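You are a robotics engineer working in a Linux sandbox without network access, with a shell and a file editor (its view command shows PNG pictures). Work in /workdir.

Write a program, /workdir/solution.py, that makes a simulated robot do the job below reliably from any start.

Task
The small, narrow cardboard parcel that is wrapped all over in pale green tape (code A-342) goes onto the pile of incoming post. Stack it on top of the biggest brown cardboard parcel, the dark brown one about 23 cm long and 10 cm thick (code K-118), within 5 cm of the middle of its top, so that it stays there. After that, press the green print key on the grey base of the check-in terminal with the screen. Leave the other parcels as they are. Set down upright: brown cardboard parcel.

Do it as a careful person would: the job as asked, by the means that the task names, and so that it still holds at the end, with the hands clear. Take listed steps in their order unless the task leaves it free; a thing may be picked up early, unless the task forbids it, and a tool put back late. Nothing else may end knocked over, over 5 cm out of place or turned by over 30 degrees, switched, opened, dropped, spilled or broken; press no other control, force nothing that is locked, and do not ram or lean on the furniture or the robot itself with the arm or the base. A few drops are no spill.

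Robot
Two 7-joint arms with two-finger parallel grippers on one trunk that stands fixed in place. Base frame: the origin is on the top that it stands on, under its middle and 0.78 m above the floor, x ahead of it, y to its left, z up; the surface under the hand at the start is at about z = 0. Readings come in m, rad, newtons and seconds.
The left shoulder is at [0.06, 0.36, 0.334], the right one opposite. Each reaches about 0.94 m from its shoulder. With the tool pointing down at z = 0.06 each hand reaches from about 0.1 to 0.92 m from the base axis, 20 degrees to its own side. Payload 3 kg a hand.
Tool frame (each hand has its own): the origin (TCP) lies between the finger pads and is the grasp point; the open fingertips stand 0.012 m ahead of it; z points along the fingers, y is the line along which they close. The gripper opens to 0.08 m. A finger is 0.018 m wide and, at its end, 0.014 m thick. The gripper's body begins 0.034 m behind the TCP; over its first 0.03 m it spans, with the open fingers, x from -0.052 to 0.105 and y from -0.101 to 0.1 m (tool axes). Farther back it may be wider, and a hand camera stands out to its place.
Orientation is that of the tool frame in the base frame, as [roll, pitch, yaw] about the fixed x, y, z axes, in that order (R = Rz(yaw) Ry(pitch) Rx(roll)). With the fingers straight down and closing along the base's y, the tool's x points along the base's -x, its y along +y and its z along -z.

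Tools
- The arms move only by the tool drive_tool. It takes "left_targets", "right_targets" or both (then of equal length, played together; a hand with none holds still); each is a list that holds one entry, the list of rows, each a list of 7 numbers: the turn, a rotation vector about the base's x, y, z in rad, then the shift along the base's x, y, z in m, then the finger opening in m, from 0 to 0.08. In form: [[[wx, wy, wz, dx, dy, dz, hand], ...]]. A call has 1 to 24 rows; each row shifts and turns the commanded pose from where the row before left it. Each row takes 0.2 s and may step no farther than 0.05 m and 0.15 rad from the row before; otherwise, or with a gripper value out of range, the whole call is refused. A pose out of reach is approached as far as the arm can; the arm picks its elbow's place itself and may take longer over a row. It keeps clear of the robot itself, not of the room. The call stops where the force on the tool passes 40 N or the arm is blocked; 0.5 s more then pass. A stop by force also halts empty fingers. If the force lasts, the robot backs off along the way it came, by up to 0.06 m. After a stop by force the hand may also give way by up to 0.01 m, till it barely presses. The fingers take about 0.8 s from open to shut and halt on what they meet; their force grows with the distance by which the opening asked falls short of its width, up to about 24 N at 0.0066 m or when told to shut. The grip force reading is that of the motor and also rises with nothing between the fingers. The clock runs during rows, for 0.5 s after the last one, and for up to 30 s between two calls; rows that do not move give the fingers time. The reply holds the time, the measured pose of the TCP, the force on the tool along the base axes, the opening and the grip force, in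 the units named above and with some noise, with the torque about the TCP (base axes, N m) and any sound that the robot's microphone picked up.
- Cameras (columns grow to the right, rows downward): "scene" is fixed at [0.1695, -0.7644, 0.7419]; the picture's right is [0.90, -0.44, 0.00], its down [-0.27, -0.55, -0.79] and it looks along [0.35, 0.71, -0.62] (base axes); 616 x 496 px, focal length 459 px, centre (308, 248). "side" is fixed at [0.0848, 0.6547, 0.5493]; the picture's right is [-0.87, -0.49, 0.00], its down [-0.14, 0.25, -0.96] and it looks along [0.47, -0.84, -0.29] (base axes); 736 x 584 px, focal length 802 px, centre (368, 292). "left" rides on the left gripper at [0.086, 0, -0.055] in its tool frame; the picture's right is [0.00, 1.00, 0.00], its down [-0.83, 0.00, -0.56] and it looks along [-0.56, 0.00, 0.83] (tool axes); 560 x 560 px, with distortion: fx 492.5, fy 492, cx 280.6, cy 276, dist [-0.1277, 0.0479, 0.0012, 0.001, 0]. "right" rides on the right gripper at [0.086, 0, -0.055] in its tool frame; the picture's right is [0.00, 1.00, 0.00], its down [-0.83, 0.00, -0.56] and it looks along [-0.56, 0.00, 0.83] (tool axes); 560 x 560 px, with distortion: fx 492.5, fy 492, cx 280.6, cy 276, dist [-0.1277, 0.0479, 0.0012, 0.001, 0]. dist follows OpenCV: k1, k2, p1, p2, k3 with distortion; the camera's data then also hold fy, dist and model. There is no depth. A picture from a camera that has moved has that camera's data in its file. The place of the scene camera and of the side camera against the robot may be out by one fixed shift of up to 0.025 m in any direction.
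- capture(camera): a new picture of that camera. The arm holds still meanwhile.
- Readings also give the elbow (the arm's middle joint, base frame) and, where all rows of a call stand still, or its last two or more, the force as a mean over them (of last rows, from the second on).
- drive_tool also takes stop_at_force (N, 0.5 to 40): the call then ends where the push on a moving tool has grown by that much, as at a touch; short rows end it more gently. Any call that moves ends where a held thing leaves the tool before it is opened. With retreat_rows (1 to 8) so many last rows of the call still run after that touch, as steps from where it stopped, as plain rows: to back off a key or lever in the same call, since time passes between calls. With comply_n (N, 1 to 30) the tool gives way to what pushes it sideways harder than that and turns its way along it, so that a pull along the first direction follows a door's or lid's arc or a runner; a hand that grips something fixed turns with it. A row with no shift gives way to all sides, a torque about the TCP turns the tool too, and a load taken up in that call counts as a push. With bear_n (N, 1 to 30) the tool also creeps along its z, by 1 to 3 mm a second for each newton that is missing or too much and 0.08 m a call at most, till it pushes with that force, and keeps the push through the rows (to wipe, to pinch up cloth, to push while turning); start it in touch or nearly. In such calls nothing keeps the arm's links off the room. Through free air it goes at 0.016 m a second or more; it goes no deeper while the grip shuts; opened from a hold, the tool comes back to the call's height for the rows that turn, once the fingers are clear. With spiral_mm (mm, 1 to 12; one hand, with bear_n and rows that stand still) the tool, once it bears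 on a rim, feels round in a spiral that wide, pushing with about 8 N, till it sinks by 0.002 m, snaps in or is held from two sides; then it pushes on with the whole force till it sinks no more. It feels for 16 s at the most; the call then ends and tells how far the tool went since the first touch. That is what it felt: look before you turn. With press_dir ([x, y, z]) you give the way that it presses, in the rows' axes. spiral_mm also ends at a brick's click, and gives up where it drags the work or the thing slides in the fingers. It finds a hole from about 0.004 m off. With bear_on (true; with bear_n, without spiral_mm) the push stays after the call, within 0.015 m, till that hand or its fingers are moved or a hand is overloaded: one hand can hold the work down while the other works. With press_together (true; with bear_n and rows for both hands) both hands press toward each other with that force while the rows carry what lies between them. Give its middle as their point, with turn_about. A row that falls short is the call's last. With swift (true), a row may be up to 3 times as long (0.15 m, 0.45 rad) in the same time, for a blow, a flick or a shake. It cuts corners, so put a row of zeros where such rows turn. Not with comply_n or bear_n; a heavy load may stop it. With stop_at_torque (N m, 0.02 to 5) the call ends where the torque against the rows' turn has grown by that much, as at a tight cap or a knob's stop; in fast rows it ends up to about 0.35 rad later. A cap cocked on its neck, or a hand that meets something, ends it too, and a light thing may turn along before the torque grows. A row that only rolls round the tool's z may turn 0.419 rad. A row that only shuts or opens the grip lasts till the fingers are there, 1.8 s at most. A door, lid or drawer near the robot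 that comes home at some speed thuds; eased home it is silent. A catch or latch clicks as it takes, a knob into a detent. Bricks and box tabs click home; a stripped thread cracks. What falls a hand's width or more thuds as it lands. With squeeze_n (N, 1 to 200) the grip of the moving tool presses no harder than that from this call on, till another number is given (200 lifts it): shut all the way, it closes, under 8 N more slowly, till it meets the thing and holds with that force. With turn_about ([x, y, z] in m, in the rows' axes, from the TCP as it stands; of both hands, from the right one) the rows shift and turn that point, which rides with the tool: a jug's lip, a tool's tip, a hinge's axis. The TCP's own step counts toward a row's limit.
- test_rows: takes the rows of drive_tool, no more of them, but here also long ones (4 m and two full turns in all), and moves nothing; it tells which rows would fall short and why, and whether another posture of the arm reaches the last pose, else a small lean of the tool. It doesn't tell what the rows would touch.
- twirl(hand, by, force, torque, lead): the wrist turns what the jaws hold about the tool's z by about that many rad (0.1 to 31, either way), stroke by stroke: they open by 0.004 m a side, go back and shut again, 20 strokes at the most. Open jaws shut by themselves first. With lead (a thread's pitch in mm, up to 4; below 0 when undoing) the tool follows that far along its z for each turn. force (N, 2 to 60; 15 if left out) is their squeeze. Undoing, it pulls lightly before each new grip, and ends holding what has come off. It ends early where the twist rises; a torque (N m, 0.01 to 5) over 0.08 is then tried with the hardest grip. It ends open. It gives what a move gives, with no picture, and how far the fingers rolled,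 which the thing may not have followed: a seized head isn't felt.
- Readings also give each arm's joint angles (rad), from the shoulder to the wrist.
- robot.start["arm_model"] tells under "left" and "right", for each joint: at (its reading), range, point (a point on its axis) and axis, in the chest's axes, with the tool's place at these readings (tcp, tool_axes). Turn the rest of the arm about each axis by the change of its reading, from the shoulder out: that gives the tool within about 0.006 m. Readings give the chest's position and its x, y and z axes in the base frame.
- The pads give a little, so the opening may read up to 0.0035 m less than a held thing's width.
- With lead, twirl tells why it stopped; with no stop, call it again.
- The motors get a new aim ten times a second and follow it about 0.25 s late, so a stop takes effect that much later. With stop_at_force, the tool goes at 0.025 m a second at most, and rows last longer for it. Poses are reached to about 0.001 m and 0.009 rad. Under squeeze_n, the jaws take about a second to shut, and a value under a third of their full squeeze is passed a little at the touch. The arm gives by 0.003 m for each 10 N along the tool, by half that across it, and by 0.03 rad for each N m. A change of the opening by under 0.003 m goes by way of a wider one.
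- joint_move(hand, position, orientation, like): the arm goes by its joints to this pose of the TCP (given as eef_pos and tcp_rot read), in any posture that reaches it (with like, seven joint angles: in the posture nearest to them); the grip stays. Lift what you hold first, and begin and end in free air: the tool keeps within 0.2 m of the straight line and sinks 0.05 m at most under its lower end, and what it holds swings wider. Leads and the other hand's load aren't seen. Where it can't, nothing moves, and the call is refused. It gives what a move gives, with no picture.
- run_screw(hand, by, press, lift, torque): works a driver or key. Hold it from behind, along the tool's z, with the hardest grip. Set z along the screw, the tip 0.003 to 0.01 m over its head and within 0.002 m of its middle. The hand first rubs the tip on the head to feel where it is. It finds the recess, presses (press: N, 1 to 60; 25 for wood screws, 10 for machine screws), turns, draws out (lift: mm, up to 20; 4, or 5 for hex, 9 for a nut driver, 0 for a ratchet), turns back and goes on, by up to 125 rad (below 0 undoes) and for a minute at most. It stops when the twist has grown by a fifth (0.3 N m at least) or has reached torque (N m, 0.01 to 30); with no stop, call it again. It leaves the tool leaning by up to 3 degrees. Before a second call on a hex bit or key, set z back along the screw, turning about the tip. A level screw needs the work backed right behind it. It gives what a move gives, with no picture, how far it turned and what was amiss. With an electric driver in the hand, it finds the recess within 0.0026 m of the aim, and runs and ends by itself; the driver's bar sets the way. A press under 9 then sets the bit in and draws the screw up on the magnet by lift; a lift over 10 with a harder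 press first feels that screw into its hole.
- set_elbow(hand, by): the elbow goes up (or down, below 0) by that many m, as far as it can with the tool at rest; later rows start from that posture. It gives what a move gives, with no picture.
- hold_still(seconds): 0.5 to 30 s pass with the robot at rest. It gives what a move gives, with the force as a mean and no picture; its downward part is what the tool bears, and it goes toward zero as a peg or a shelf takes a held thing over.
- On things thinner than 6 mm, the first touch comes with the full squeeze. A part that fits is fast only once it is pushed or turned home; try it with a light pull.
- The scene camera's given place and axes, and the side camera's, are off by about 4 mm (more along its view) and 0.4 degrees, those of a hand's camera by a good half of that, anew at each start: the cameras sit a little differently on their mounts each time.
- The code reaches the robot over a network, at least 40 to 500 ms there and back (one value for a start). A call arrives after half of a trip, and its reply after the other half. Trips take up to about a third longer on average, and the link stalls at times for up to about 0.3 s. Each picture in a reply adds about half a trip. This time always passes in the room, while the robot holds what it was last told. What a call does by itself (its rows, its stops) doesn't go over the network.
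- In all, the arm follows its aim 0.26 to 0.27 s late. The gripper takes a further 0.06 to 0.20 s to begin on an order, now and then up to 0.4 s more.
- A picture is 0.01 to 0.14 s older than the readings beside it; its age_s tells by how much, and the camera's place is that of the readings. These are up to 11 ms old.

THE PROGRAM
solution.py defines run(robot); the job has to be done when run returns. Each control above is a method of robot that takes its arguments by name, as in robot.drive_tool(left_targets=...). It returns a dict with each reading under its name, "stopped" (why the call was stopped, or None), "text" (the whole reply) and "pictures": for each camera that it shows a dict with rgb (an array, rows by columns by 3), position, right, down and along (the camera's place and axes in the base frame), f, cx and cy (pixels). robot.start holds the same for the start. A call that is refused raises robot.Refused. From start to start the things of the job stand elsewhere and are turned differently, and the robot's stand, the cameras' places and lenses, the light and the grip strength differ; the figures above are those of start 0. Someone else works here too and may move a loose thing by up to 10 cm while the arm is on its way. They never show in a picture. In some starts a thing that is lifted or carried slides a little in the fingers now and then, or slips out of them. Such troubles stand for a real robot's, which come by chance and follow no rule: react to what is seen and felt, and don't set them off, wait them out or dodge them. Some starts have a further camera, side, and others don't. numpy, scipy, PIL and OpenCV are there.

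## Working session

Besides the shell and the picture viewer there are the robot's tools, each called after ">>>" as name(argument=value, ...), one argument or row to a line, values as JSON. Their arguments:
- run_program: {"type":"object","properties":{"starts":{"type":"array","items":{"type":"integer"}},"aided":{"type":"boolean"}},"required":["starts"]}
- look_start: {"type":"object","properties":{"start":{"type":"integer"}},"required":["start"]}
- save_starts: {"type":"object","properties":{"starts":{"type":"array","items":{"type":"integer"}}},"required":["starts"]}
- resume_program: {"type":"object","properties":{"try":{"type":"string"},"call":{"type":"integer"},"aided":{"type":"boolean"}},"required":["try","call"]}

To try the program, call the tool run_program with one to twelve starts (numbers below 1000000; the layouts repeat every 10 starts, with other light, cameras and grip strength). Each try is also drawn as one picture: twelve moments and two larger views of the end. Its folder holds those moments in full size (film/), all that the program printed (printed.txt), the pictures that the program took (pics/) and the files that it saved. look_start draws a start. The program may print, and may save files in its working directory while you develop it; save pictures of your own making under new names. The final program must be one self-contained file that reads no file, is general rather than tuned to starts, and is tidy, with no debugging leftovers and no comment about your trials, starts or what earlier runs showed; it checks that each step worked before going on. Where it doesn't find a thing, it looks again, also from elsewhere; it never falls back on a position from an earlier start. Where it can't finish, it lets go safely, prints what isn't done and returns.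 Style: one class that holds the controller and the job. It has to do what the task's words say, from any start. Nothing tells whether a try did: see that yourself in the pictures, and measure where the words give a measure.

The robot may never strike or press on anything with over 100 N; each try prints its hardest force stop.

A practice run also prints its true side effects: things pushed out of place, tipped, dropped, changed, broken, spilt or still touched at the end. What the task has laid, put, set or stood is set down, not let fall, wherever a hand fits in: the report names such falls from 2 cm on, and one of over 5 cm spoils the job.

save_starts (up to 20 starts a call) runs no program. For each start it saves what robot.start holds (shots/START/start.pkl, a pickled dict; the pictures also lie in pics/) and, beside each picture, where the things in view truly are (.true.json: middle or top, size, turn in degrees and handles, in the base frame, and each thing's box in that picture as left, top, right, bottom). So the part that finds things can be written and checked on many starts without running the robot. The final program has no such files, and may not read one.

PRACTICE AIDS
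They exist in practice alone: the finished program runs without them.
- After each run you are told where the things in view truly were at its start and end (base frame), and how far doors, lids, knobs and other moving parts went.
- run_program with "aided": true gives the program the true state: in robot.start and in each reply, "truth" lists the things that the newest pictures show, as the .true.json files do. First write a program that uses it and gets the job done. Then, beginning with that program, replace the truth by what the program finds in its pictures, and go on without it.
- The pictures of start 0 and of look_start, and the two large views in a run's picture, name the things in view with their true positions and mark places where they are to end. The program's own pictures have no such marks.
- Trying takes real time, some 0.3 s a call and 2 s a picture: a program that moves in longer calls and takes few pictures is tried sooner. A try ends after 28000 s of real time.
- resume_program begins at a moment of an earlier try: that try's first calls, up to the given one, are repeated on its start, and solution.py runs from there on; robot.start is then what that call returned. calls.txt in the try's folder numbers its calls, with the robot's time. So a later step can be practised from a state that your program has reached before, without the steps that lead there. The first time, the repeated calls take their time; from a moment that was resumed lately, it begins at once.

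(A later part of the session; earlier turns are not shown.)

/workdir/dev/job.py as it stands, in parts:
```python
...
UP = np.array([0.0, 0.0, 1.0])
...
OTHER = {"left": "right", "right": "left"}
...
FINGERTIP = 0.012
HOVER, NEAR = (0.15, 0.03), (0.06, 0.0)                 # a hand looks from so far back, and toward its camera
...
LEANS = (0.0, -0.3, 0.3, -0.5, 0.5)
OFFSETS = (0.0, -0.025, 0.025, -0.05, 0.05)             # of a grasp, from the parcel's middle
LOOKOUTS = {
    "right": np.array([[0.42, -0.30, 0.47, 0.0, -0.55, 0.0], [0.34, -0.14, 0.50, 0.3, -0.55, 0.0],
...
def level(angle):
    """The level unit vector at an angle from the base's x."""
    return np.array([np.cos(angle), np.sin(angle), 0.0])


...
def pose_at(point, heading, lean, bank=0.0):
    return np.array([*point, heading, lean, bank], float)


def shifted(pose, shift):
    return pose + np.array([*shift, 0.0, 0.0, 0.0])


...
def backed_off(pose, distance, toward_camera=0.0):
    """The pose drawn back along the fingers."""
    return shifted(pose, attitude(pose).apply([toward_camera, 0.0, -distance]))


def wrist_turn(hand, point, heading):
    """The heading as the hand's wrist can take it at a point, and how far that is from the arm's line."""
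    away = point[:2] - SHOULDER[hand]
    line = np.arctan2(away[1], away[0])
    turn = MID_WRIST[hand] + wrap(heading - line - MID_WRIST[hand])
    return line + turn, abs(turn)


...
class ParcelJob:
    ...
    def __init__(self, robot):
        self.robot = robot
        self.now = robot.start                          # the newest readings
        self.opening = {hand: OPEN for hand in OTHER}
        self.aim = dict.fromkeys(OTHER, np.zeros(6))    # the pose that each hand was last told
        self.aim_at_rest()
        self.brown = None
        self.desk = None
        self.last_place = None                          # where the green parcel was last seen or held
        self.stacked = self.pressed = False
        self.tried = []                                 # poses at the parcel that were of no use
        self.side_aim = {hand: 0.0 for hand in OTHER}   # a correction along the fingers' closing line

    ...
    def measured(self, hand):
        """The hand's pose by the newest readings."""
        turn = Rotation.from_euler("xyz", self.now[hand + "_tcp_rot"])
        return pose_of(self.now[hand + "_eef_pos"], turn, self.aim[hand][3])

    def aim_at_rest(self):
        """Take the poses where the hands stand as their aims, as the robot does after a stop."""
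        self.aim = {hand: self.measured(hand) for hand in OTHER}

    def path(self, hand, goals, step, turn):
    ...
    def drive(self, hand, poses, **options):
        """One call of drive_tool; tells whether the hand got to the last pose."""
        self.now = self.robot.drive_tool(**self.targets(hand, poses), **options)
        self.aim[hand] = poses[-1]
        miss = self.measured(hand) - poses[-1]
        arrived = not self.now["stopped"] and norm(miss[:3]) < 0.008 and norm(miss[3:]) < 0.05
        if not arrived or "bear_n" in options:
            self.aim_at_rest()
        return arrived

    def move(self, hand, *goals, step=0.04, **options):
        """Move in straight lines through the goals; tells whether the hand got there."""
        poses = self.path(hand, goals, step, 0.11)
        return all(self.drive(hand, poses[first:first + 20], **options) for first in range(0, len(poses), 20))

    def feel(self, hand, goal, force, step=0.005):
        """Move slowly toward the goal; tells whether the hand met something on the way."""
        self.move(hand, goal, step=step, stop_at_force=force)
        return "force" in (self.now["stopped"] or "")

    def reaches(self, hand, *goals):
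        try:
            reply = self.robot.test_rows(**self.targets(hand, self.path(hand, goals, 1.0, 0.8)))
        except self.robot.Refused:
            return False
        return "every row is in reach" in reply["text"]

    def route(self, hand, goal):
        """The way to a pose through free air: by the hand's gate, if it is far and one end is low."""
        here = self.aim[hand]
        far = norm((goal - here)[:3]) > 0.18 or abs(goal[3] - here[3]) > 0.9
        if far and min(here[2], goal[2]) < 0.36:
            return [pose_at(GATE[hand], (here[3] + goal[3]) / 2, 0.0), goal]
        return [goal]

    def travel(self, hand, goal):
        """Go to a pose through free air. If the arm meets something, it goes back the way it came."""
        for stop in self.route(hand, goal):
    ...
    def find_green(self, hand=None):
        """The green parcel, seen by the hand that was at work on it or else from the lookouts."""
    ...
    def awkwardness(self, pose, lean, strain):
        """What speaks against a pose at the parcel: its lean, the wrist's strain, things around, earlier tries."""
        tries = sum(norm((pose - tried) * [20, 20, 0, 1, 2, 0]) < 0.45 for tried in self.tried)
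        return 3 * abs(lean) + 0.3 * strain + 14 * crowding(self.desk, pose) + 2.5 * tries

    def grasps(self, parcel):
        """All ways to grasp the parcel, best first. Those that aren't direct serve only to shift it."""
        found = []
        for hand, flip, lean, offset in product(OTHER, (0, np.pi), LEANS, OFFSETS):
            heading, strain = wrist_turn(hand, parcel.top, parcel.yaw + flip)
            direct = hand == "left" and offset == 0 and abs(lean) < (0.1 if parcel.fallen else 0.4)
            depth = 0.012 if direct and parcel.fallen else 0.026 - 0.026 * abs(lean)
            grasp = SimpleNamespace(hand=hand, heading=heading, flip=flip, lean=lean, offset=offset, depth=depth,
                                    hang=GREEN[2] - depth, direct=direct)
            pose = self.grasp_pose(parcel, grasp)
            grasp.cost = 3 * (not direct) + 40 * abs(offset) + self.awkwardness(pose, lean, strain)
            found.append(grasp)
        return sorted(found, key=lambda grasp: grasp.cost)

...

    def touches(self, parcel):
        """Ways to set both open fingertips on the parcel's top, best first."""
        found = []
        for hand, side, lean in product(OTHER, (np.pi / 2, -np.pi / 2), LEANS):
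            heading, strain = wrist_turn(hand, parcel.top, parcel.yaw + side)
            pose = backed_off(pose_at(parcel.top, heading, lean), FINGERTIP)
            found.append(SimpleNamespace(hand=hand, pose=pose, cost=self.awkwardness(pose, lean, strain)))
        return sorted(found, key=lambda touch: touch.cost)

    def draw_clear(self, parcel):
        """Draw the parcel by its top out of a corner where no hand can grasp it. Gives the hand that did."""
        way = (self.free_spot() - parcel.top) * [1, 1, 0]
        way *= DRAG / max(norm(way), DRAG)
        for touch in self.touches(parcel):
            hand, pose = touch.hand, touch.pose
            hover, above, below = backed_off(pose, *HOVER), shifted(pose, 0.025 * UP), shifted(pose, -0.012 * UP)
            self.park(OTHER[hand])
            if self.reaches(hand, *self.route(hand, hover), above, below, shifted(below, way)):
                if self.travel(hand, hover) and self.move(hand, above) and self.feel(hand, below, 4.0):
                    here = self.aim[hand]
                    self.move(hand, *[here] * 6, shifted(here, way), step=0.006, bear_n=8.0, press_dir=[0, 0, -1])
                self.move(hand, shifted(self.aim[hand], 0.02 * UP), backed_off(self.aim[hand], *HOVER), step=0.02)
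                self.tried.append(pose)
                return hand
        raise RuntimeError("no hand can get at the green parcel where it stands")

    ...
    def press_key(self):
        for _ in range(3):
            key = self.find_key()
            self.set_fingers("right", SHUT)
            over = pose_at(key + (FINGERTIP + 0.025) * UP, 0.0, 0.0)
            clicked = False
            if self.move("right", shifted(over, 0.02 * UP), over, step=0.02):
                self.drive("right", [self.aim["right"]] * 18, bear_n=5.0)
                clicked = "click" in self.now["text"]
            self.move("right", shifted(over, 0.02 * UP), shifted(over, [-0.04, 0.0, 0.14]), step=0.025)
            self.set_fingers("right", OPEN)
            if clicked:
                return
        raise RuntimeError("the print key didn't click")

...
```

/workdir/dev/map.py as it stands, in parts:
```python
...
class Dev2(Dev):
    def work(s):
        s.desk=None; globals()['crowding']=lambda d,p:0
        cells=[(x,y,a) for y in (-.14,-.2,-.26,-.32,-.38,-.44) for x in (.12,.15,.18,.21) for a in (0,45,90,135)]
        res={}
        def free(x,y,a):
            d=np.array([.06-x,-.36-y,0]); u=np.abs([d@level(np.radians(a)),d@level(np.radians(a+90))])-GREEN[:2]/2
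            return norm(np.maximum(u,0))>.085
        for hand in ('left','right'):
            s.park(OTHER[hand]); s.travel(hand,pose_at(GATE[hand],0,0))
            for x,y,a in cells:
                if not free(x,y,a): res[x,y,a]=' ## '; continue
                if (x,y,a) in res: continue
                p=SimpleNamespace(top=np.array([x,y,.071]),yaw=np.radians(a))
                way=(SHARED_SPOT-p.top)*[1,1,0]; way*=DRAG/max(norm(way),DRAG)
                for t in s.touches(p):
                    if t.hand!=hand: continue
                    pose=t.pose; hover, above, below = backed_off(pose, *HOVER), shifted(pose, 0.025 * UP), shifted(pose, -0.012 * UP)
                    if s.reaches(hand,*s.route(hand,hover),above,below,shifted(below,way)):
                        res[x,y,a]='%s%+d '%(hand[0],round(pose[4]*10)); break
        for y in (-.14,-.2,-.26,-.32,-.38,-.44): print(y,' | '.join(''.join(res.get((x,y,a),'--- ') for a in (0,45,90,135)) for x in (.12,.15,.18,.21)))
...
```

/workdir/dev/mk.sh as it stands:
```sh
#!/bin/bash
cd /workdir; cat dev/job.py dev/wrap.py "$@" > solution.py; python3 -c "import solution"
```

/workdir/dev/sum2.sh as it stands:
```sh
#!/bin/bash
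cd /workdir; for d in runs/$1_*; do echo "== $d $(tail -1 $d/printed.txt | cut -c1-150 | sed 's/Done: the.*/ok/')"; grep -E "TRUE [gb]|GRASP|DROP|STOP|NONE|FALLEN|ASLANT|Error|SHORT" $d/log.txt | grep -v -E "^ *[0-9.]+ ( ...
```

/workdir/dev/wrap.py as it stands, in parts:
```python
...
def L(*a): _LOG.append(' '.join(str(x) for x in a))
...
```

>>> run_program(
  starts=[8],
  aided=true,
)

```text
start 8: the program ran to its end; ended at 70 s after 342 calls; force stops 0; side effects: none; picture: runs/022_start8/film.png
truly, at the start (base frame, m): cardboard parcel middle [0.216, -0.212, 0.036], turned -166.0 degrees; cardboard parcel middle [0.607, 0.277, 0.196], turned -105.0 degrees; print key middle [0.532, -0.095, 0.049], slid to -0.0 (shut 0.0, open 0.003); large padded mailer middle [0.584, 0.304, 0.122], turned -95.0 degrees; padded mailer middle [0.609, 0.272, 0.118], turned -95.0 degrees; mode dial middle [0.548, -0.212, 0.054], turned to -40.0 degrees (shut -40.0, open 40.0); dark mailing bag middle [0.52, 0.356, 0.087], turned -74.0 degrees; undo key middle [0.532, -0.142, 0.049], slid to -0.0 (shut 0.0, open 0.003); parcel terminal plug middle [0.77, -0.33, 0.16], turned -90.0 degrees; feed key middle [0.555, -0.45, 0.08], slid to -0.0 (shut 0.0, open 0.003); printer lid middle [0.639, -0.42, 0.085], turned to -0.0 degrees (shut 0.0, open 105.0); cardboard parcel middle [0.589, 0.356, 0.035], turned -76.0 degrees; cardboard parcel middle [0.702, 0.165, 0.056], turned -86.0 degrees; label printer middle [0.61, -0.42, 0.039], turned -90.0 degrees; terminal power switch middle [0.536, -0.03, 0.048], turned to 12.0 degrees (shut -12.0, open 12.0); scanner plug middle [0.635, -0.035, 0.069], turned -90.0 degrees
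truly, at the end (base frame, m): cardboard parcel middle [0.216, -0.212, 0.036], turned -166.0 degrees; cardboard parcel middle [0.607, 0.277, 0.196], turned -105.0 degrees; print key middle [0.532, -0.095, 0.049], slid to -0.0 (shut 0.0, open 0.003); large padded mailer middle [0.584, 0.304, 0.122], turned -95.0 degrees; feed key middle [0.555, -0.45, 0.08], slid to -0.0 (shut 0.0, open 0.003); padded mailer middle [0.609, 0.272, 0.118], turned -95.0 degrees; parcel scale middle [0.345, -0.59, 0.19], turned -90.0 degrees; dark mailing bag middle [0.52, 0.356, 0.087], turned -74.0 degrees; printer lid middle [0.639, -0.42, 0.085], turned to -0.0 degrees (shut 0.0, open 105.0)
truly, parts that move: print key slides from 0 (shut) to 3 (open) mm: -0 at the start, -0 to -0 on the way, -0 at the end; mode dial turns from -40 (shut) to 40 (open) degrees: -40 at the start, -40 to -40 on the way, -40 at the end; undo key slides from 0 (shut) to 3 (open) mm: -0 at the start, -0 to -0 on the way, -0 at the end; feed key slides from 0 (shut) to 3 (open) mm: -0 at the start, -0 to -0 on the way, -0 at the end; printer lid turns from 0 (shut) to 105 (open) degrees: -0 at the start, -0 to -0 on the way, -0 at the end; terminal power switch turns from -12 (shut) to 12 (open) degrees: 12 at the start, 12 to 12 on the way, 12 at the end
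-0.14 l+0 l+0 l+0 l+0  | l+0 l+0 l+0 l+0  | l+0 l+0 l+0 l+0  | l+0 l+0 l+0 l+0 
-0.2 l+0 --- --- l+0  | l+0 --- l-3 l+0  | l+0 l+5 l+0 l+0  | l+0 l+0 l+0 l+0 
-0.26  ##  ##  ##  ##  |  ##  ##  ## l+5  |  ## --- l+3 l+3  | l+3 --- l+0 l+0 
-0.32  ##  ##  ##  ##  |  ##  ##  ##  ##  |  ##  ## l-5  ##  |  ##  ## l+3 l+0 
-0.38  ##  ##  ##  ##  |  ##  ##  ##  ##  |  ##  ## l+5  ##  |  ## --- l+3  ## 
-0.44  ##  ##  ##  ##  |  ## ---  ##  ##  |  ## r-5 ---  ##  | --- r-5 r-5 --- 
Done: the green parcel stands on the brown one and the print key was pressed.
```

```bash
cd /workdir; python3 - <<'E'
s=open('dev/job.py').read()
def rep(a,b,n=1):
    global s
    assert s.count(a)==n,(a,s.count(a))
    s=s.replace(a,b)
def between(a,b,new):
    global s
    i=s.index(a); j=s.index(b,i); s=s[:i]+new+s[j:]
between("    def touches(self","    def draw_clear(",'''    def touches(self, parcel):
        """Ways to set the open fingertips on the parcel's top, one behind the other or only one, best first."""
        found = []
        for hand, side, lean, offset in product(OTHER, (np.pi / 2, -np.pi / 2), LEANS, OFFSETS):
            heading, strain = wrist_turn(hand, parcel.top, parcel.yaw + side)
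            pose = backed_off(pose_at(parcel.top + 1.8 * offset * level(parcel.yaw), heading, lean), FINGERTIP)
            cost = 40 * abs(offset) + self.awkwardness(pose, lean, strain)
            found.append(SimpleNamespace(hand=hand, pose=pose, cost=cost))
        return sorted(found, key=lambda touch: touch.cost)

''')
open('dev/job.py','w').write(s)
m=open('dev/map.py').read()
m=m.replace("'%s%+d '%(hand[0],round(pose[4]*10))","'%s%+d%d '%(hand[0],round(pose[4]*10),round(norm((backed_off(pose,-FINGERTIP)[:3]-p.top))*100))").replace("' ## '","' ### '").replace("'--- '","'---- '").replace("(-.14,-.2,","(-.2,")
open('dev/map.py','w').write(m)
E
dev/mk.sh dev/map.py
```

```text
(no output)
```

>>> resume_program(
  try="022_start8",
  call=1,
  aided=true,
)

```text
start 8: the program ran to its end; ended at 85 s after 426 calls; force stops 0; side effects: none; picture: runs/023_start8/film.png
truly, at the start (base frame, m): cardboard parcel middle [0.216, -0.212, 0.036], turned -166.0 degrees; cardboard parcel middle [0.607, 0.277, 0.196], turned -105.0 degrees; print key middle [0.532, -0.095, 0.049], slid to -0.0 (shut 0.0, open 0.003); large padded mailer middle [0.584, 0.304, 0.122], turned -95.0 degrees; padded mailer middle [0.609, 0.272, 0.118], turned -95.0 degrees; mode dial middle [0.548, -0.212, 0.054], turned to -40.0 degrees (shut -40.0, open 40.0); dark mailing bag middle [0.52, 0.356, 0.087], turned -74.0 degrees; undo key middle [0.532, -0.142, 0.049], slid to -0.0 (shut 0.0, open 0.003); parcel terminal plug middle [0.77, -0.33, 0.16], turned -90.0 degrees; feed key middle [0.555, -0.45, 0.08], slid to -0.0 (shut 0.0, open 0.003); printer lid middle [0.639, -0.42, 0.085], turned to -0.0 degrees (shut 0.0, open 105.0); cardboard parcel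 middle [0.589, 0.356, 0.035], turned -76.0 degrees; cardboard parcel middle [0.702, 0.165, 0.056], turned -86.0 degrees; label printer middle [0.61, -0.42, 0.039], turned -90.0 degrees; terminal power switch middle [0.536, -0.03, 0.048], turned to 12.0 degrees (shut -12.0, open 12.0); scanner plug middle [0.635, -0.035, 0.069], turned -90.0 degrees
truly, at the end (base frame, m): cardboard parcel middle [0.216, -0.212, 0.036], turned -166.0 degrees; cardboard parcel middle [0.607, 0.277, 0.196], turned -105.0 degrees; print key middle [0.532, -0.095, 0.049], slid to -0.0 (shut 0.0, open 0.003); large padded mailer middle [0.584, 0.304, 0.122], turned -95.0 degrees; feed key middle [0.555, -0.45, 0.08], slid to -0.0 (shut 0.0, open 0.003); padded mailer middle [0.609, 0.272, 0.118], turned -95.0 degrees; parcel scale middle [0.345, -0.59, 0.19], turned -90.0 degrees; dark mailing bag middle [0.52, 0.356, 0.087], turned -74.0 degrees; printer lid middle [0.639, -0.42, 0.085], turned to -0.0 degrees (shut 0.0, open 105.0)
truly, parts that move: print key slides from 0 (shut) to 3 (open) mm: -0 at the start, -0 to -0 on the way, -0 at the end; mode dial turns from -40 (shut) to 40 (open) degrees: -40 at the start, -40 to -40 on the way, -40 at the end; undo key slides from 0 (shut) to 3 (open) mm: -0 at the start, -0 to -0 on the way, -0 at the end; feed key slides from 0 (shut) to 3 (open) mm: -0 at the start, -0 to -0 on the way, -0 at the end; printer lid turns from 0 (shut) to 105 (open) degrees: -0 at the start, -0 to -0 on the way, -0 at the end; terminal power switch turns from -12 (shut) to 12 (open) degrees: 12 at the start, 12 to 12 on the way, 12 at the end
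-0.2 l+00 l+04 l+05 l+00  | l+00 l+04 l-30 l+00  | l+00 l+04 l+00 l+00  | l+00 l+00 l+00 l+00 
-0.26  ###  ###  ###  ###  |  ###  ###  ### l+50  |  ### l+09 l+30 l+30  | l+30 l+04 l+00 l+00 
-0.32  ###  ###  ###  ###  |  ###  ###  ###  ###  |  ###  ### l-50  ###  |  ###  ### l+30 l+00 
-0.38  ###  ###  ###  ###  |  ###  ###  ###  ###  |  ###  ### l+50  ###  |  ### l+05 l+30  ### 
-0.44  ###  ###  ###  ###  |  ### r-59  ###  ###  |  ### l+09 l+59  ###  | l+35 l+09 l+39 l+55 
Done: the green parcel stands on the brown one and the print key was pressed.
```

```bash
cd /workdir; python3 - <<'E'
s=open('dev/job.py').read()
def rep(a,b,n=1):
    global s
    assert s.count(a)==n,(a,s.count(a))
    s=s.replace(a,b)
rep("""OFFSETS = (0.0, -0.025, 0.025, -0.05, 0.05)             # of a grasp, from the parcel's middle
""","""GRASP_OFFSETS = (0.0, -0.025, 0.025, -0.05, 0.05)       # along the parcel, from its middle
TOUCH_OFFSETS = (0.0, -0.045, 0.045, -0.09, 0.09)
""")
rep("(0, np.pi), LEANS, OFFSETS)","(0, np.pi), LEANS, GRASP_OFFSETS)")
rep("-np.pi / 2), LEANS, OFFSETS)","-np.pi / 2), LEANS, TOUCH_OFFSETS)")
rep("parcel.top + 1.8 * offset * level","parcel.top + offset * level")
rep("cost = 40 * abs(offset) + self.awk","cost = 20 * abs(offset) + self.awk")
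rep('''"""Ways to set the open fingertips on the parcel's top, one behind the other or only one, best first."""''','''"""Ways to set one or both of the open fingertips on the middle line of the parcel's top, best first."""''')
open('dev/job.py','w').write(s)
E
cat > dev/dragx.py <<'E'

# experiment: draw the parcel with each kind of touch, then do the job
class Dev2(Dev):
    want=None
    def touches(s,p):
        ts=super().touches(p)
        if s.want is None: return ts
        h,le,off=s.want
        return [t for t in ts if t.hand==h and abs(abs(t.pose[4])-le)<.01 and abs(norm(backed_off(t.pose,-FINGERTIP)[:3]-p.top)-off)<.01]
    def free_spot(s): return s.spot if s.want else super().free_spot()
    def work(s):
        hand=None
        for s.want,spot in ((('left',0,.09),(.30,-.18)),(('left',.5,.045),(.24,-.24)),(('left',.5,.09),(.33,-.24)),(('right',.5,.09),(.3,-.16)),(('left',.3,0),(.24,-.2)),(('left',0,.045),(.19,-.23))):
            s.spot=np.array([*spot,0]); p=s.find_green(hand); s.last_place=p.top; L('WANT',s.want,spot)
            try: hand=s.draw_clear(p)
            except RuntimeError as e: L(e); hand=None
        s.want=None; super().work()
Dev=Dev2
E
dev/mk.sh dev/dragx.py
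```

```text
(no output)
```

>>> run_program(
  starts=[1,9],
  aided=true,
)

```text
start 1: the program ran to its end; ended at 202 s after 113 calls; force stops 0; side effects: none; picture: runs/024_start1/film.png
truly, at the start (base frame, m): cardboard parcel middle [0.234, -0.271, 0.036], turned -159.0 degrees; cardboard parcel middle [0.607, 0.227, 0.196], turned -105.0 degrees; print key middle [0.532, -0.145, 0.049], slid to -0.0 (shut 0.0, open 0.003); large padded mailer middle [0.584, 0.254, 0.122], turned -95.0 degrees; padded mailer middle [0.609, 0.222, 0.118], turned -95.0 degrees; mode dial middle [0.548, -0.262, 0.054], turned to -40.0 degrees (shut -40.0, open 40.0); undo key middle [0.532, -0.192, 0.049], slid to -0.0 (shut 0.0, open 0.003); cardboard parcel middle [0.702, 0.115, 0.056], turned -86.0 degrees; terminal power switch middle [0.536, -0.08, 0.048], turned to 12.0 degrees (shut -12.0, open 12.0); scanner plug middle [0.635, -0.085, 0.069], turned -90.0 degrees; parcel terminal plug middle [0.77, -0.38, 0.16], turned -90.0 degrees; dark mailing bag middle [0.52, 0.306, 0.087], turned -74.0 degrees; feed key middle [0.555, -0.5, 0.08], slid to -0.0 (shut 0.0, open 0.003); printer lid middle [0.639, -0.47, 0.085], turned to -0.0 degrees (shut 0.0, open 105.0); cardboard parcel middle [0.589, 0.306, 0.035], turned -76.0 degrees
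truly, at the end (base frame, m): cardboard parcel middle [0.609, 0.225, 0.273], turned -105.0 degrees; cardboard parcel middle [0.607, 0.227, 0.196], turned -105.0 degrees; print key middle [0.532, -0.145, 0.049], slid to -0.0 (shut 0.0, open 0.003); large padded mailer middle [0.584, 0.254, 0.122], turned -95.0 degrees; padded mailer middle [0.609, 0.222, 0.118], turned -95.0 degrees; dark mailing bag middle [0.52, 0.306, 0.087], turned -74.0 degrees
truly, parts that move: print key slides from 0 (shut) to 3 (open) mm: -0 at the start, -0 to 3 on the way, -0 at the end; mode dial turns from -40 (shut) to 40 (open) degrees: -40 at the start, -40 to -40 on the way, -40 at the end; undo key slides from 0 (shut) to 3 (open) mm: -0 at the start, -0 to -0 on the way, -0 at the end; terminal power switch turns from -12 (shut) to 12 (open) degrees: 12 at the start, 12 to 12 on the way, 12 at the end; feed key slides from 0 (shut) to 3 (open) mm: -0 at the start, -0 to -0 on the way, -0 at the end; printer lid turns from 0 (shut) to 105 (open) degrees: -0 at the start, -0 to -0 on the way, -0 at the end
Done: the green parcel stands on the brown one and the print key was pressed.

start 9: the program ran to its end; ended at 198 s after 110 calls; force stops 0; side effects: none; picture: runs/024_start9/film.png
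truly, at the start (base frame, m): cardboard parcel middle [0.296, -0.291, 0.036], turned -124.0 degrees; cardboard parcel middle [0.607, 0.227, 0.196], turned -105.0 degrees; print key middle [0.532, -0.145, 0.049], slid to -0.0 (shut 0.0, open 0.003); large padded mailer middle [0.584, 0.254, 0.122], turned -95.0 degrees; padded mailer middle [0.609, 0.222, 0.118], turned -95.0 degrees; dark mailing bag middle [0.52, 0.306, 0.087], turned -74.0 degrees; parcel terminal plug middle [0.77, -0.38, 0.16], turned -90.0 degrees
truly, at the end (base frame, m): cardboard parcel middle [0.6, 0.224, 0.273], turned 165.0 degrees; cardboard parcel middle [0.607, 0.227, 0.196], turned -104.0 degrees; print key middle [0.532, -0.145, 0.049], slid to -0.0 (shut 0.0, open 0.003); large padded mailer middle [0.584, 0.254, 0.122], turned -95.0 degrees; padded mailer middle [0.609, 0.222, 0.118], turned -95.0 degrees; dark mailing bag middle [0.52, 0.306, 0.087], turned -74.0 degrees
truly, parts that move: print key slides from 0 (shut) to 3 (open) mm: -0 at the start, -0 to 3 on the way, -0 at the end; mode dial turns from -40 (shut) to 40 (open) degrees: -40 at the start, -40 to -40 on the way, -40 at the end; undo key slides from 0 (shut) to 3 (open) mm: -0 at the start, -0 to -0 on the way, -0 at the end; terminal power switch turns from -12 (shut) to 12 (open) degrees: 12 at the start, 12 to 12 on the way, 12 at the end; feed key slides from 0 (shut) to 3 (open) mm: -0 at the start, -0 to -0 on the way, -0 at the end; printer lid turns from 0 (shut) to 105 (open) degrees: -0 at the start, -0 to -0 on the way, -0 at the end; parcel scale tare button slides from 0 (shut) to 2 (open) mm: -0 at the start, -0 to -0 on the way, -0 at the end
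Done: the green parcel stands on the brown one and the print key was pressed.
```

```bash
cd /workdir; for s in 1 9; do sed -E "s/ T \([^)]*\)//; s/ q \([^)]*\)//; s/stopped in row//; s/the force on the tool changed by as much as was asked/force/; s/; the commanded.*//" runs/024_start$s/log.txt | grep -E "TRUE g|GRASP|WANT|draw_clear . 20|draw_clear.*STOP|no hand|NONE" | cut -c1-130; echo; done
```

```text
  TRUE g [0.234, -0.271, 0.036] -159.0 0
WANT ('left', 0, 0.09) (0.3, -0.18)
 21.1 draw_clear l 8 (0.264 -0.354 0.083) w 0.0801 F (-0.8 -0.4 0.7) miss (-0 1 12 1 -2 -1) STOP  7 (left hand): force
 25.8 draw_clear l 20 (0.310 -0.293 0.083) w 0.0793 F (-1.4 -4.3 7.8) miss (-1 -2 0 2 2 0) 
  TRUE g [0.302, -0.301, 0.036] -158.0 0
WANT ('left', 0.5, 0.045) (0.24, -0.24)
 35.4 draw_clear l 8 (0.319 -0.339 0.086) w 0.0801 F (-0.1 0.1 1.1) miss (-0 3 17 -5 -1 2) STOP  5 (left hand): force
 40.1 draw_clear l 20 (0.266 -0.282 0.086) w 0.0793 F (2.7 -3.3 7.3) miss (2 -2 0 0 -2 0) 
  TRUE g [0.249, -0.243, 0.036] -158.0 0
WANT ('left', 0.5, 0.09) (0.33, -0.24)
WANT ('right', 0.5, 0.09) (0.3, -0.16)
 65.3 draw_clear r 8 (0.214 -0.158 0.086) w 0.0800 F (-0.3 -0.2 1.6) miss (1 1 17 2 3 -2) STOP  6 (right hand): force
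 70.0 draw_clear r 20 (0.259 -0.094 0.086) w 0.0800 F (-2.3 -3.1 8.0) miss (-1 -1 -1 -7 -4 -12) 
  TRUE g [0.28, -0.184, 0.036] -174.0 0
WANT ('left', 0.3, 0) (0.24, -0.2)
 87.1 draw_clear l 8 (0.281 -0.181 0.086) w 0.0800 F (0.0 -0.5 0.2) miss (0 0 15 -2 1 -1) STOP  7 (left hand): force
  TRUE g [0.245, -0.201, 0.036] -173.0 0
WANT ('left', 0, 0.045) (0.19, -0.23)
 98.9 draw_clear l 8 (0.238 -0.156 0.083) w 0.0800 F (0.3 -0.3 0.0) miss (-3 -0 12 2 -5 -4) STOP  7 (left hand): force
  TRUE g [0.192, -0.23, 0.036] -173.0 0
  GRASP {'hand': 'left', 'heading': -1.46, 'lean': 0.3, 'offset': 0.0, 'direct': 1.0, 'cost': 2.52} tests 3
  TRUE g [0.61, 0.228, 0.309] -105.0 1
  TRUE g [0.609, 0.225, 0.273] -105.0 3

  TRUE g [0.296, -0.291, 0.036] -124.0 0
WANT ('left', 0, 0.09) (0.3, -0.18)
 16.3 draw_clear l 8 (0.372 -0.342 0.083) w 0.0799 F (-0.2 -0.5 0.8) miss (-0 -0 12 -1 -2 -2) STOP  8 (left hand): force
 20.9 draw_clear l 20 (0.374 -0.265 0.083) w 0.0796 F (1.0 -3.4 9.2) miss (0 -3 -0 4 5 -2) 
  TRUE g [0.296, -0.216, 0.036] -121.0 0
WANT ('left', 0.5, 0.045) (0.24, -0.24)
 29.0 draw_clear l 8 (0.336 -0.244 0.086) w 0.0801 F (-1.3 0.3 0.6) miss (0 2 17 -6 -3 -4) STOP  5 (left hand): force
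  TRUE g [0.241, -0.237, 0.036] -121.0 0
WANT ('left', 0.5, 0.09) (0.33, -0.24)
 42.7 draw_clear l 8 (0.325 -0.277 0.086) w 0.0800 F (0.1 0.6 1.2) miss (1 0 16 -3 -2 -0) STOP  6 (left hand): force
 47.3 draw_clear l 20 (0.402 -0.281 0.086) w 0.0800 F (-4.0 1.3 8.4) miss (-3 -0 -1 7 7 -12) 
  TRUE g [0.317, -0.241, 0.036] -120.0 0
WANT ('right', 0.5, 0.09) (0.3, -0.16)
 65.3 draw_clear r 8 (0.240 -0.195 0.086) w 0.0798 F (-0.3 0.2 -0.4) miss (-0 0 18 -5 1 -1) STOP  6 (right hand): force
 69.9 draw_clear r 20 (0.227 -0.116 0.086) w 0.0798 F (-0.3 -3.3 7.4) miss (1 -0 -1 -4 -2 -10) 
  TRUE g [0.296, -0.175, 0.036] -135.0 0
WANT ('left', 0.3, 0) (0.24, -0.2)
 87.9 draw_clear l 8 (0.291 -0.175 0.085) w 0.0800 F (0.6 0.1 0.6) miss (-0 -0 15 2 -0 1) STOP  7 (left hand): force
  TRUE g [0.279, -0.177, 0.036] -133.0 0
WANT ('left', 0, 0.045) (0.19, -0.23)
100.0 draw_clear l 8 (0.314 -0.208 0.083) w 0.0800 F (0.5 0.6 1.4) miss (0 -1 12 -2 -0 -4) STOP  7 (left hand): force
104.6 draw_clear l 20 (0.246 -0.248 0.083) w 0.0799 F (2.4 3.4 9.8) miss (1 -0 -0 -4 0 -7) 
  TRUE g [0.212, -0.217, 0.036] -134.0 0
  GRASP {'hand': 'left', 'heading': -0.77, 'lean': -0.3, 'offset': 0.0, 'direct': 1.0, 'cost': 1.7} tests 3
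  TRUE g [0.601, 0.226, 0.309] 165.0 1
  TRUE g [0.6, 0.224, 0.273] 165.0 3
```

```bash
cd /workdir; f(){ sed -E "s/ q \([^)]*\)//; s/stopped in row//; s/the force on the tool changed by as much as was asked/force/; s/; the commanded.*//" $1 | grep -F -B2 -A9 "$2" | cut -c1-170; echo; }; f runs/024_start1/log.txt "WANT ('left', 0.5, 0.09)"; f runs/024_start9/log.txt "WANT ('left', 0.3, 0)";  f runs/024_start1/log.txt "WANT ('left', 0, 0.09)"
```

```text
  TRUE g [0.249, -0.243, 0.036] -158.0 0
  see_green (0.239 -0.247 0.070) 110 misfit 0.6 fill 0.98 ERR along -0.2 lat -8.7 z -1.4 yaw -1.8
WANT ('left', 0.5, 0.09) (0.33, -0.24)
 46.3 draw_clear l 4 (0.302 -0.124 0.190) w 0.0800 F (0.3 -0.1 -0.6) T (0.04 -0.01 -0.02) miss (-3 2 -8 4 4 2) 
  SHORT of (0.305 -0.127 0.198 -2.789 0.500 0.000) at (0.302 -0.124 0.190 -2.785 0.504 0.002) []
 48.6 draw_clear l 8 (0.396 -0.090 0.309) w 0.0800 F (-0.7 1.4 0.5) T (-0.03 0.03 0.00) miss (1 -1 2 0 0 0) 
  look l find_green #3
  see_green (0.240 -0.245 0.070) 111 misfit 0.5 fill 0.98 ERR along -1.5 lat -7.2 z -1.3 yaw -1.2
WANT ('right', 0.5, 0.09) (0.3, -0.16)
 52.8 park l 14 (0.349 -0.042 0.425) w 0.0800 F (-0.3 0.0 -0.1) T (0.00 -0.03 0.00) miss (-1 -2 5 -2 2 -4) 
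 56.1 park l 13 (0.420 0.246 0.503) w 0.0800 F (0.8 -0.2 0.2) T (0.04 0.03 0.03) miss (1 -4 3 1 -4 -4) 
 59.3 draw_clear r 11 (0.401 -0.359 0.458) w 0.0800 F (0.0 -0.2 0.6) T (0.00 0.02 0.01) miss (1 1 -2 5 -0 4) 

  TRUE g [0.296, -0.175, 0.036] -135.0 0
  see_green (0.294 -0.172 0.071) 136 misfit 0.7 fill 1.00 ERR along -3.7 lat 1.0 z -0.5 yaw 0.6
WANT ('left', 0.3, 0) (0.24, -0.2)
 75.8 park r 10 (0.400 -0.361 0.458) w 0.0798 F (-0.4 -0.3 0.9) T (0.03 0.02 -0.02) miss (-0 -1 -2 2 -2 7) 
 78.6 park r 11 (0.329 -0.781 0.547) w 0.0798 F (0.2 0.4 -0.3) T (0.00 0.02 -0.04) miss (-1 -1 -3 6 -0 7) 
 81.6 draw_clear l 11 (0.350 -0.041 0.420) w 0.0800 F (-0.1 -0.3 0.0) T (0.03 -0.03 0.04) miss (0 -1 -0 -1 -2 -2) 
 84.5 draw_clear l 11 (0.280 -0.186 0.235) w 0.0800 F (-0.4 0.3 0.2) T (0.02 0.01 -0.03) miss (-1 -0 0 0 -0 0) 
 85.9 draw_clear l 4 (0.291 -0.175 0.107) w 0.0800 F (0.4 0.3 -0.1) T (-0.06 0.00 -0.01) miss (-1 -1 -0 0 -2 -1) 
 87.9 draw_clear l 8 (0.291 -0.175 0.085) w 0.0800 F (0.6 0.1 0.6) T (-0.01 0.01 -0.01) miss (-0 -0 15 2 -0 1) STOP  7 (left hand): force
  SHORT of (0.292 -0.175 0.070 -2.346 -0.300 0.000) at (0.291 -0.175 0.085 -2.344 -0.300 0.001) 
 92.0 draw_clear l 17 (0.237 -0.202 0.081) w 0.0800 F (0.4 0.4 0.2) T (-0.01 0.01 -0.01) miss (-0 1 -4 -2 0 0) 
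 94.5 draw_clear l 9 (0.226 -0.214 0.233) w 0.0800 F (-0.2 0.2 -0.2) T (0.00 -0.02 0.00) miss (-1 -0 -0 2 -0 0) 

  look r look_around #0
  see_green (0.231 -0.272 0.071) 111 misfit 0.8 fill 0.98 ERR along -0.6 lat -3.4 z -0.3 yaw 0.4
WANT ('left', 0, 0.09) (0.3, -0.18)
  8.8 park r 13 (0.329 -0.780 0.550) w 0.0800 F (-0.2 0.6 0.3) T (-0.02 0.02 0.02) miss (-1 -0 0 4 4 2) 
 13.1 draw_clear l 13 (0.351 -0.040 0.420) w 0.0801 F (-0.2 -0.3 0.5) T (-0.03 -0.04 0.00) miss (1 -0 -0 -4 -3 0) 
 17.4 draw_clear l 13 (0.292 -0.345 0.231) w 0.0801 F (0.2 0.1 -0.3) T (0.02 0.00 0.01) miss (-0 -0 -2 1 -2 2) 
 18.9 draw_clear l 4 (0.265 -0.359 0.107) w 0.0801 F (0.2 -0.6 0.2) T (-0.04 0.02 -0.02) miss (1 -3 -1 1 -2 4) 
 21.1 draw_clear l 8 (0.264 -0.354 0.083) w 0.0801 F (-0.8 -0.4 0.7) T (0.00 0.02 0.00) miss (-0 1 12 1 -2 -1) STOP  7 (left hand): force
  SHORT of (0.264 -0.356 0.071 -2.767 0.000 0.000) at (0.264 -0.354 0.083 -2.767 -0.002 -0.001) 
 25.8 draw_clear l 20 (0.310 -0.293 0.083) w 0.0793 F (-1.4 -4.3 7.8) T (0.31 0.12 0.08) miss (-1 -2 0 2 2 0) 
 28.3 draw_clear l 9 (0.337 -0.278 0.228) w 0.0801 F (0.2 -0.2 0.4) T (0.00 -0.03 0.02) miss (-1 4 -5 -2 -2 4) 
  look l find_green #1
```

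```bash
cd /workdir; python3 - <<'E'
s=open('dev/job.py').read()
def rep(a,b,n=1):
    global s
    assert s.count(a)==n,(a,s.count(a))
    s=s.replace(a,b)
rep("""        self.aim_at_rest()
        self.brown = None""","""        self.aim_at_rest(*OTHER)
        self.brown = None""")
rep('''    def aim_at_rest(self):
        """Take the poses where the hands stand as their aims, as the robot does after a stop."""
        self.aim = {hand: self.measured(hand) for hand in OTHER}
''','''    def aim_at_rest(self, *hands):
        """Take the poses where the hands stand as their aims, as the robot does after a stop."""
        self.aim.update({hand: self.measured(hand) for hand in hands})
''')
rep('''        arrived = not self.now["stopped"] and norm(miss[:3]) < 0.008 and norm(miss[3:]) < 0.05
        if not arrived or "bear_n" in options:
            self.aim_at_rest()
        return arrived
''','''        arrived = not self.now["stopped"] and norm(miss[:3]) < 0.012 and norm(miss[3:]) < 0.05
        if not arrived:
            self.aim_at_rest(*(OTHER if self.now["stopped"] else [hand]))
        return arrived
''')
rep('''    def reaches(self, hand, *goals):
''','''    def bear_down(self, hand, force, *goals):
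        """Push down with this force, move through the goals so, and lift off. Tells whether something clicked."""
        self.move(hand, *[self.aim[hand]] * (6 if goals else 18), *goals, step=0.006, bear_n=force, press_dir=[0, 0, -1])
        clicked = "click" in self.now["text"]
        self.move(hand, shifted(self.aim[hand], 0.02 * UP), step=0.005)
        self.aim_at_rest(hand)
        return clicked

    def reaches(self, hand, *goals):
''') if False else None
rep('''                    here = self.aim[hand]
                    self.move(hand, *[here] * 6, shifted(here, way), step=0.006, bear_n=8.0, press_dir=[0, 0, -1])
                self.move(hand, shifted(self.aim[hand], 0.02 * UP), backed_off(self.aim[hand], *HOVER), step=0.02)
''','''                    here = self.aim[hand]
                    self.move(hand, *[here] * 6, shifted(here, way), step=0.006, bear_n=8.0, press_dir=[0, 0, -1])
                    self.move(hand, shifted(self.aim[hand], 0.025 * UP), step=0.005)
                    self.aim_at_rest(hand)
                    self.move(hand, backed_off(self.aim[hand], *HOVER))
                else:
                    self.travel(hand, hover)
''')
rep('''                clicked = "click" in self.now["text"]
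''','''                clicked = "click" in self.now["text"]
                self.aim_at_rest("right")
''')
open('dev/job.py','w').write(s)
E
grep -n -A22 "def draw_clear" dev/job.py; dev/mk.sh
```

```text
588:    def draw_clear(self, parcel):
589-        """Draw the parcel by its top out of a corner where no hand can grasp it. Gives the hand that did."""
590-        way = (self.free_spot() - parcel.top) * [1, 1, 0]
591-        way *= DRAG / max(norm(way), DRAG)
592-        for touch in self.touches(parcel):
593-            hand, pose = touch.hand, touch.pose
594-            hover, above, below = backed_off(pose, *HOVER), shifted(pose, 0.025 * UP), shifted(pose, -0.012 * UP)
595-            self.park(OTHER[hand])
596-            if self.reaches(hand, *self.route(hand, hover), above, below, shifted(below, way)):
597-                if self.travel(hand, hover) and self.move(hand, above) and self.feel(hand, below, 4.0):
598-                    here = self.aim[hand]
599-                    self.move(hand, *[here] * 6, shifted(here, way), step=0.006, bear_n=8.0, press_dir=[0, 0, -1])
600-                    self.move(hand, shifted(self.aim[hand], 0.025 * UP), step=0.005)
601-                    self.aim_at_rest(hand)
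602-                    self.move(hand, backed_off(self.aim[hand], *HOVER))
603-                else:
604-                    self.travel(hand, hover)
605-                self.tried.append(pose)
606-                return hand
607-        raise RuntimeError("no hand can get at the green parcel where it stands")
608-
609-    def close_in(self, parcel, grasp):
610-        """Bring the hand right over the parcel, looking twice. Gives the parcel as last seen, or None."""
```

```bash
cd /workdir; python3 - <<'E'
s=open('dev/job.py').read()
def between(a,b,new):
    global s
    i=s.index(a); j=s.index(b,i); s=s[:i]+new+s[j:]
between("                if self.travel(hand, hover) and self.move(hand, above)",'        raise RuntimeError("no hand can get at','''                self.tried.append(pose)
                if self.travel(hand, hover):
                    if self.move(hand, above) and self.feel(hand, below, 4.0):
                        here = self.aim[hand]
                        self.move(hand, *[here] * 6, shifted(here, way), step=0.006, bear_n=8.0, press_dir=[0, 0, -1])
                    self.move(hand, shifted(self.aim[hand], 0.025 * UP), step=0.005)
                    self.aim_at_rest(hand)
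                    self.move(hand, backed_off(self.aim[hand], *HOVER))
                return hand
''')
s=s.replace("# poses at the parcel that were of no use","# poses at the parcel, not to be tried again soon")
open('dev/job.py','w').write(s)
E
dev/mk.sh
```

```text
(no output)
```

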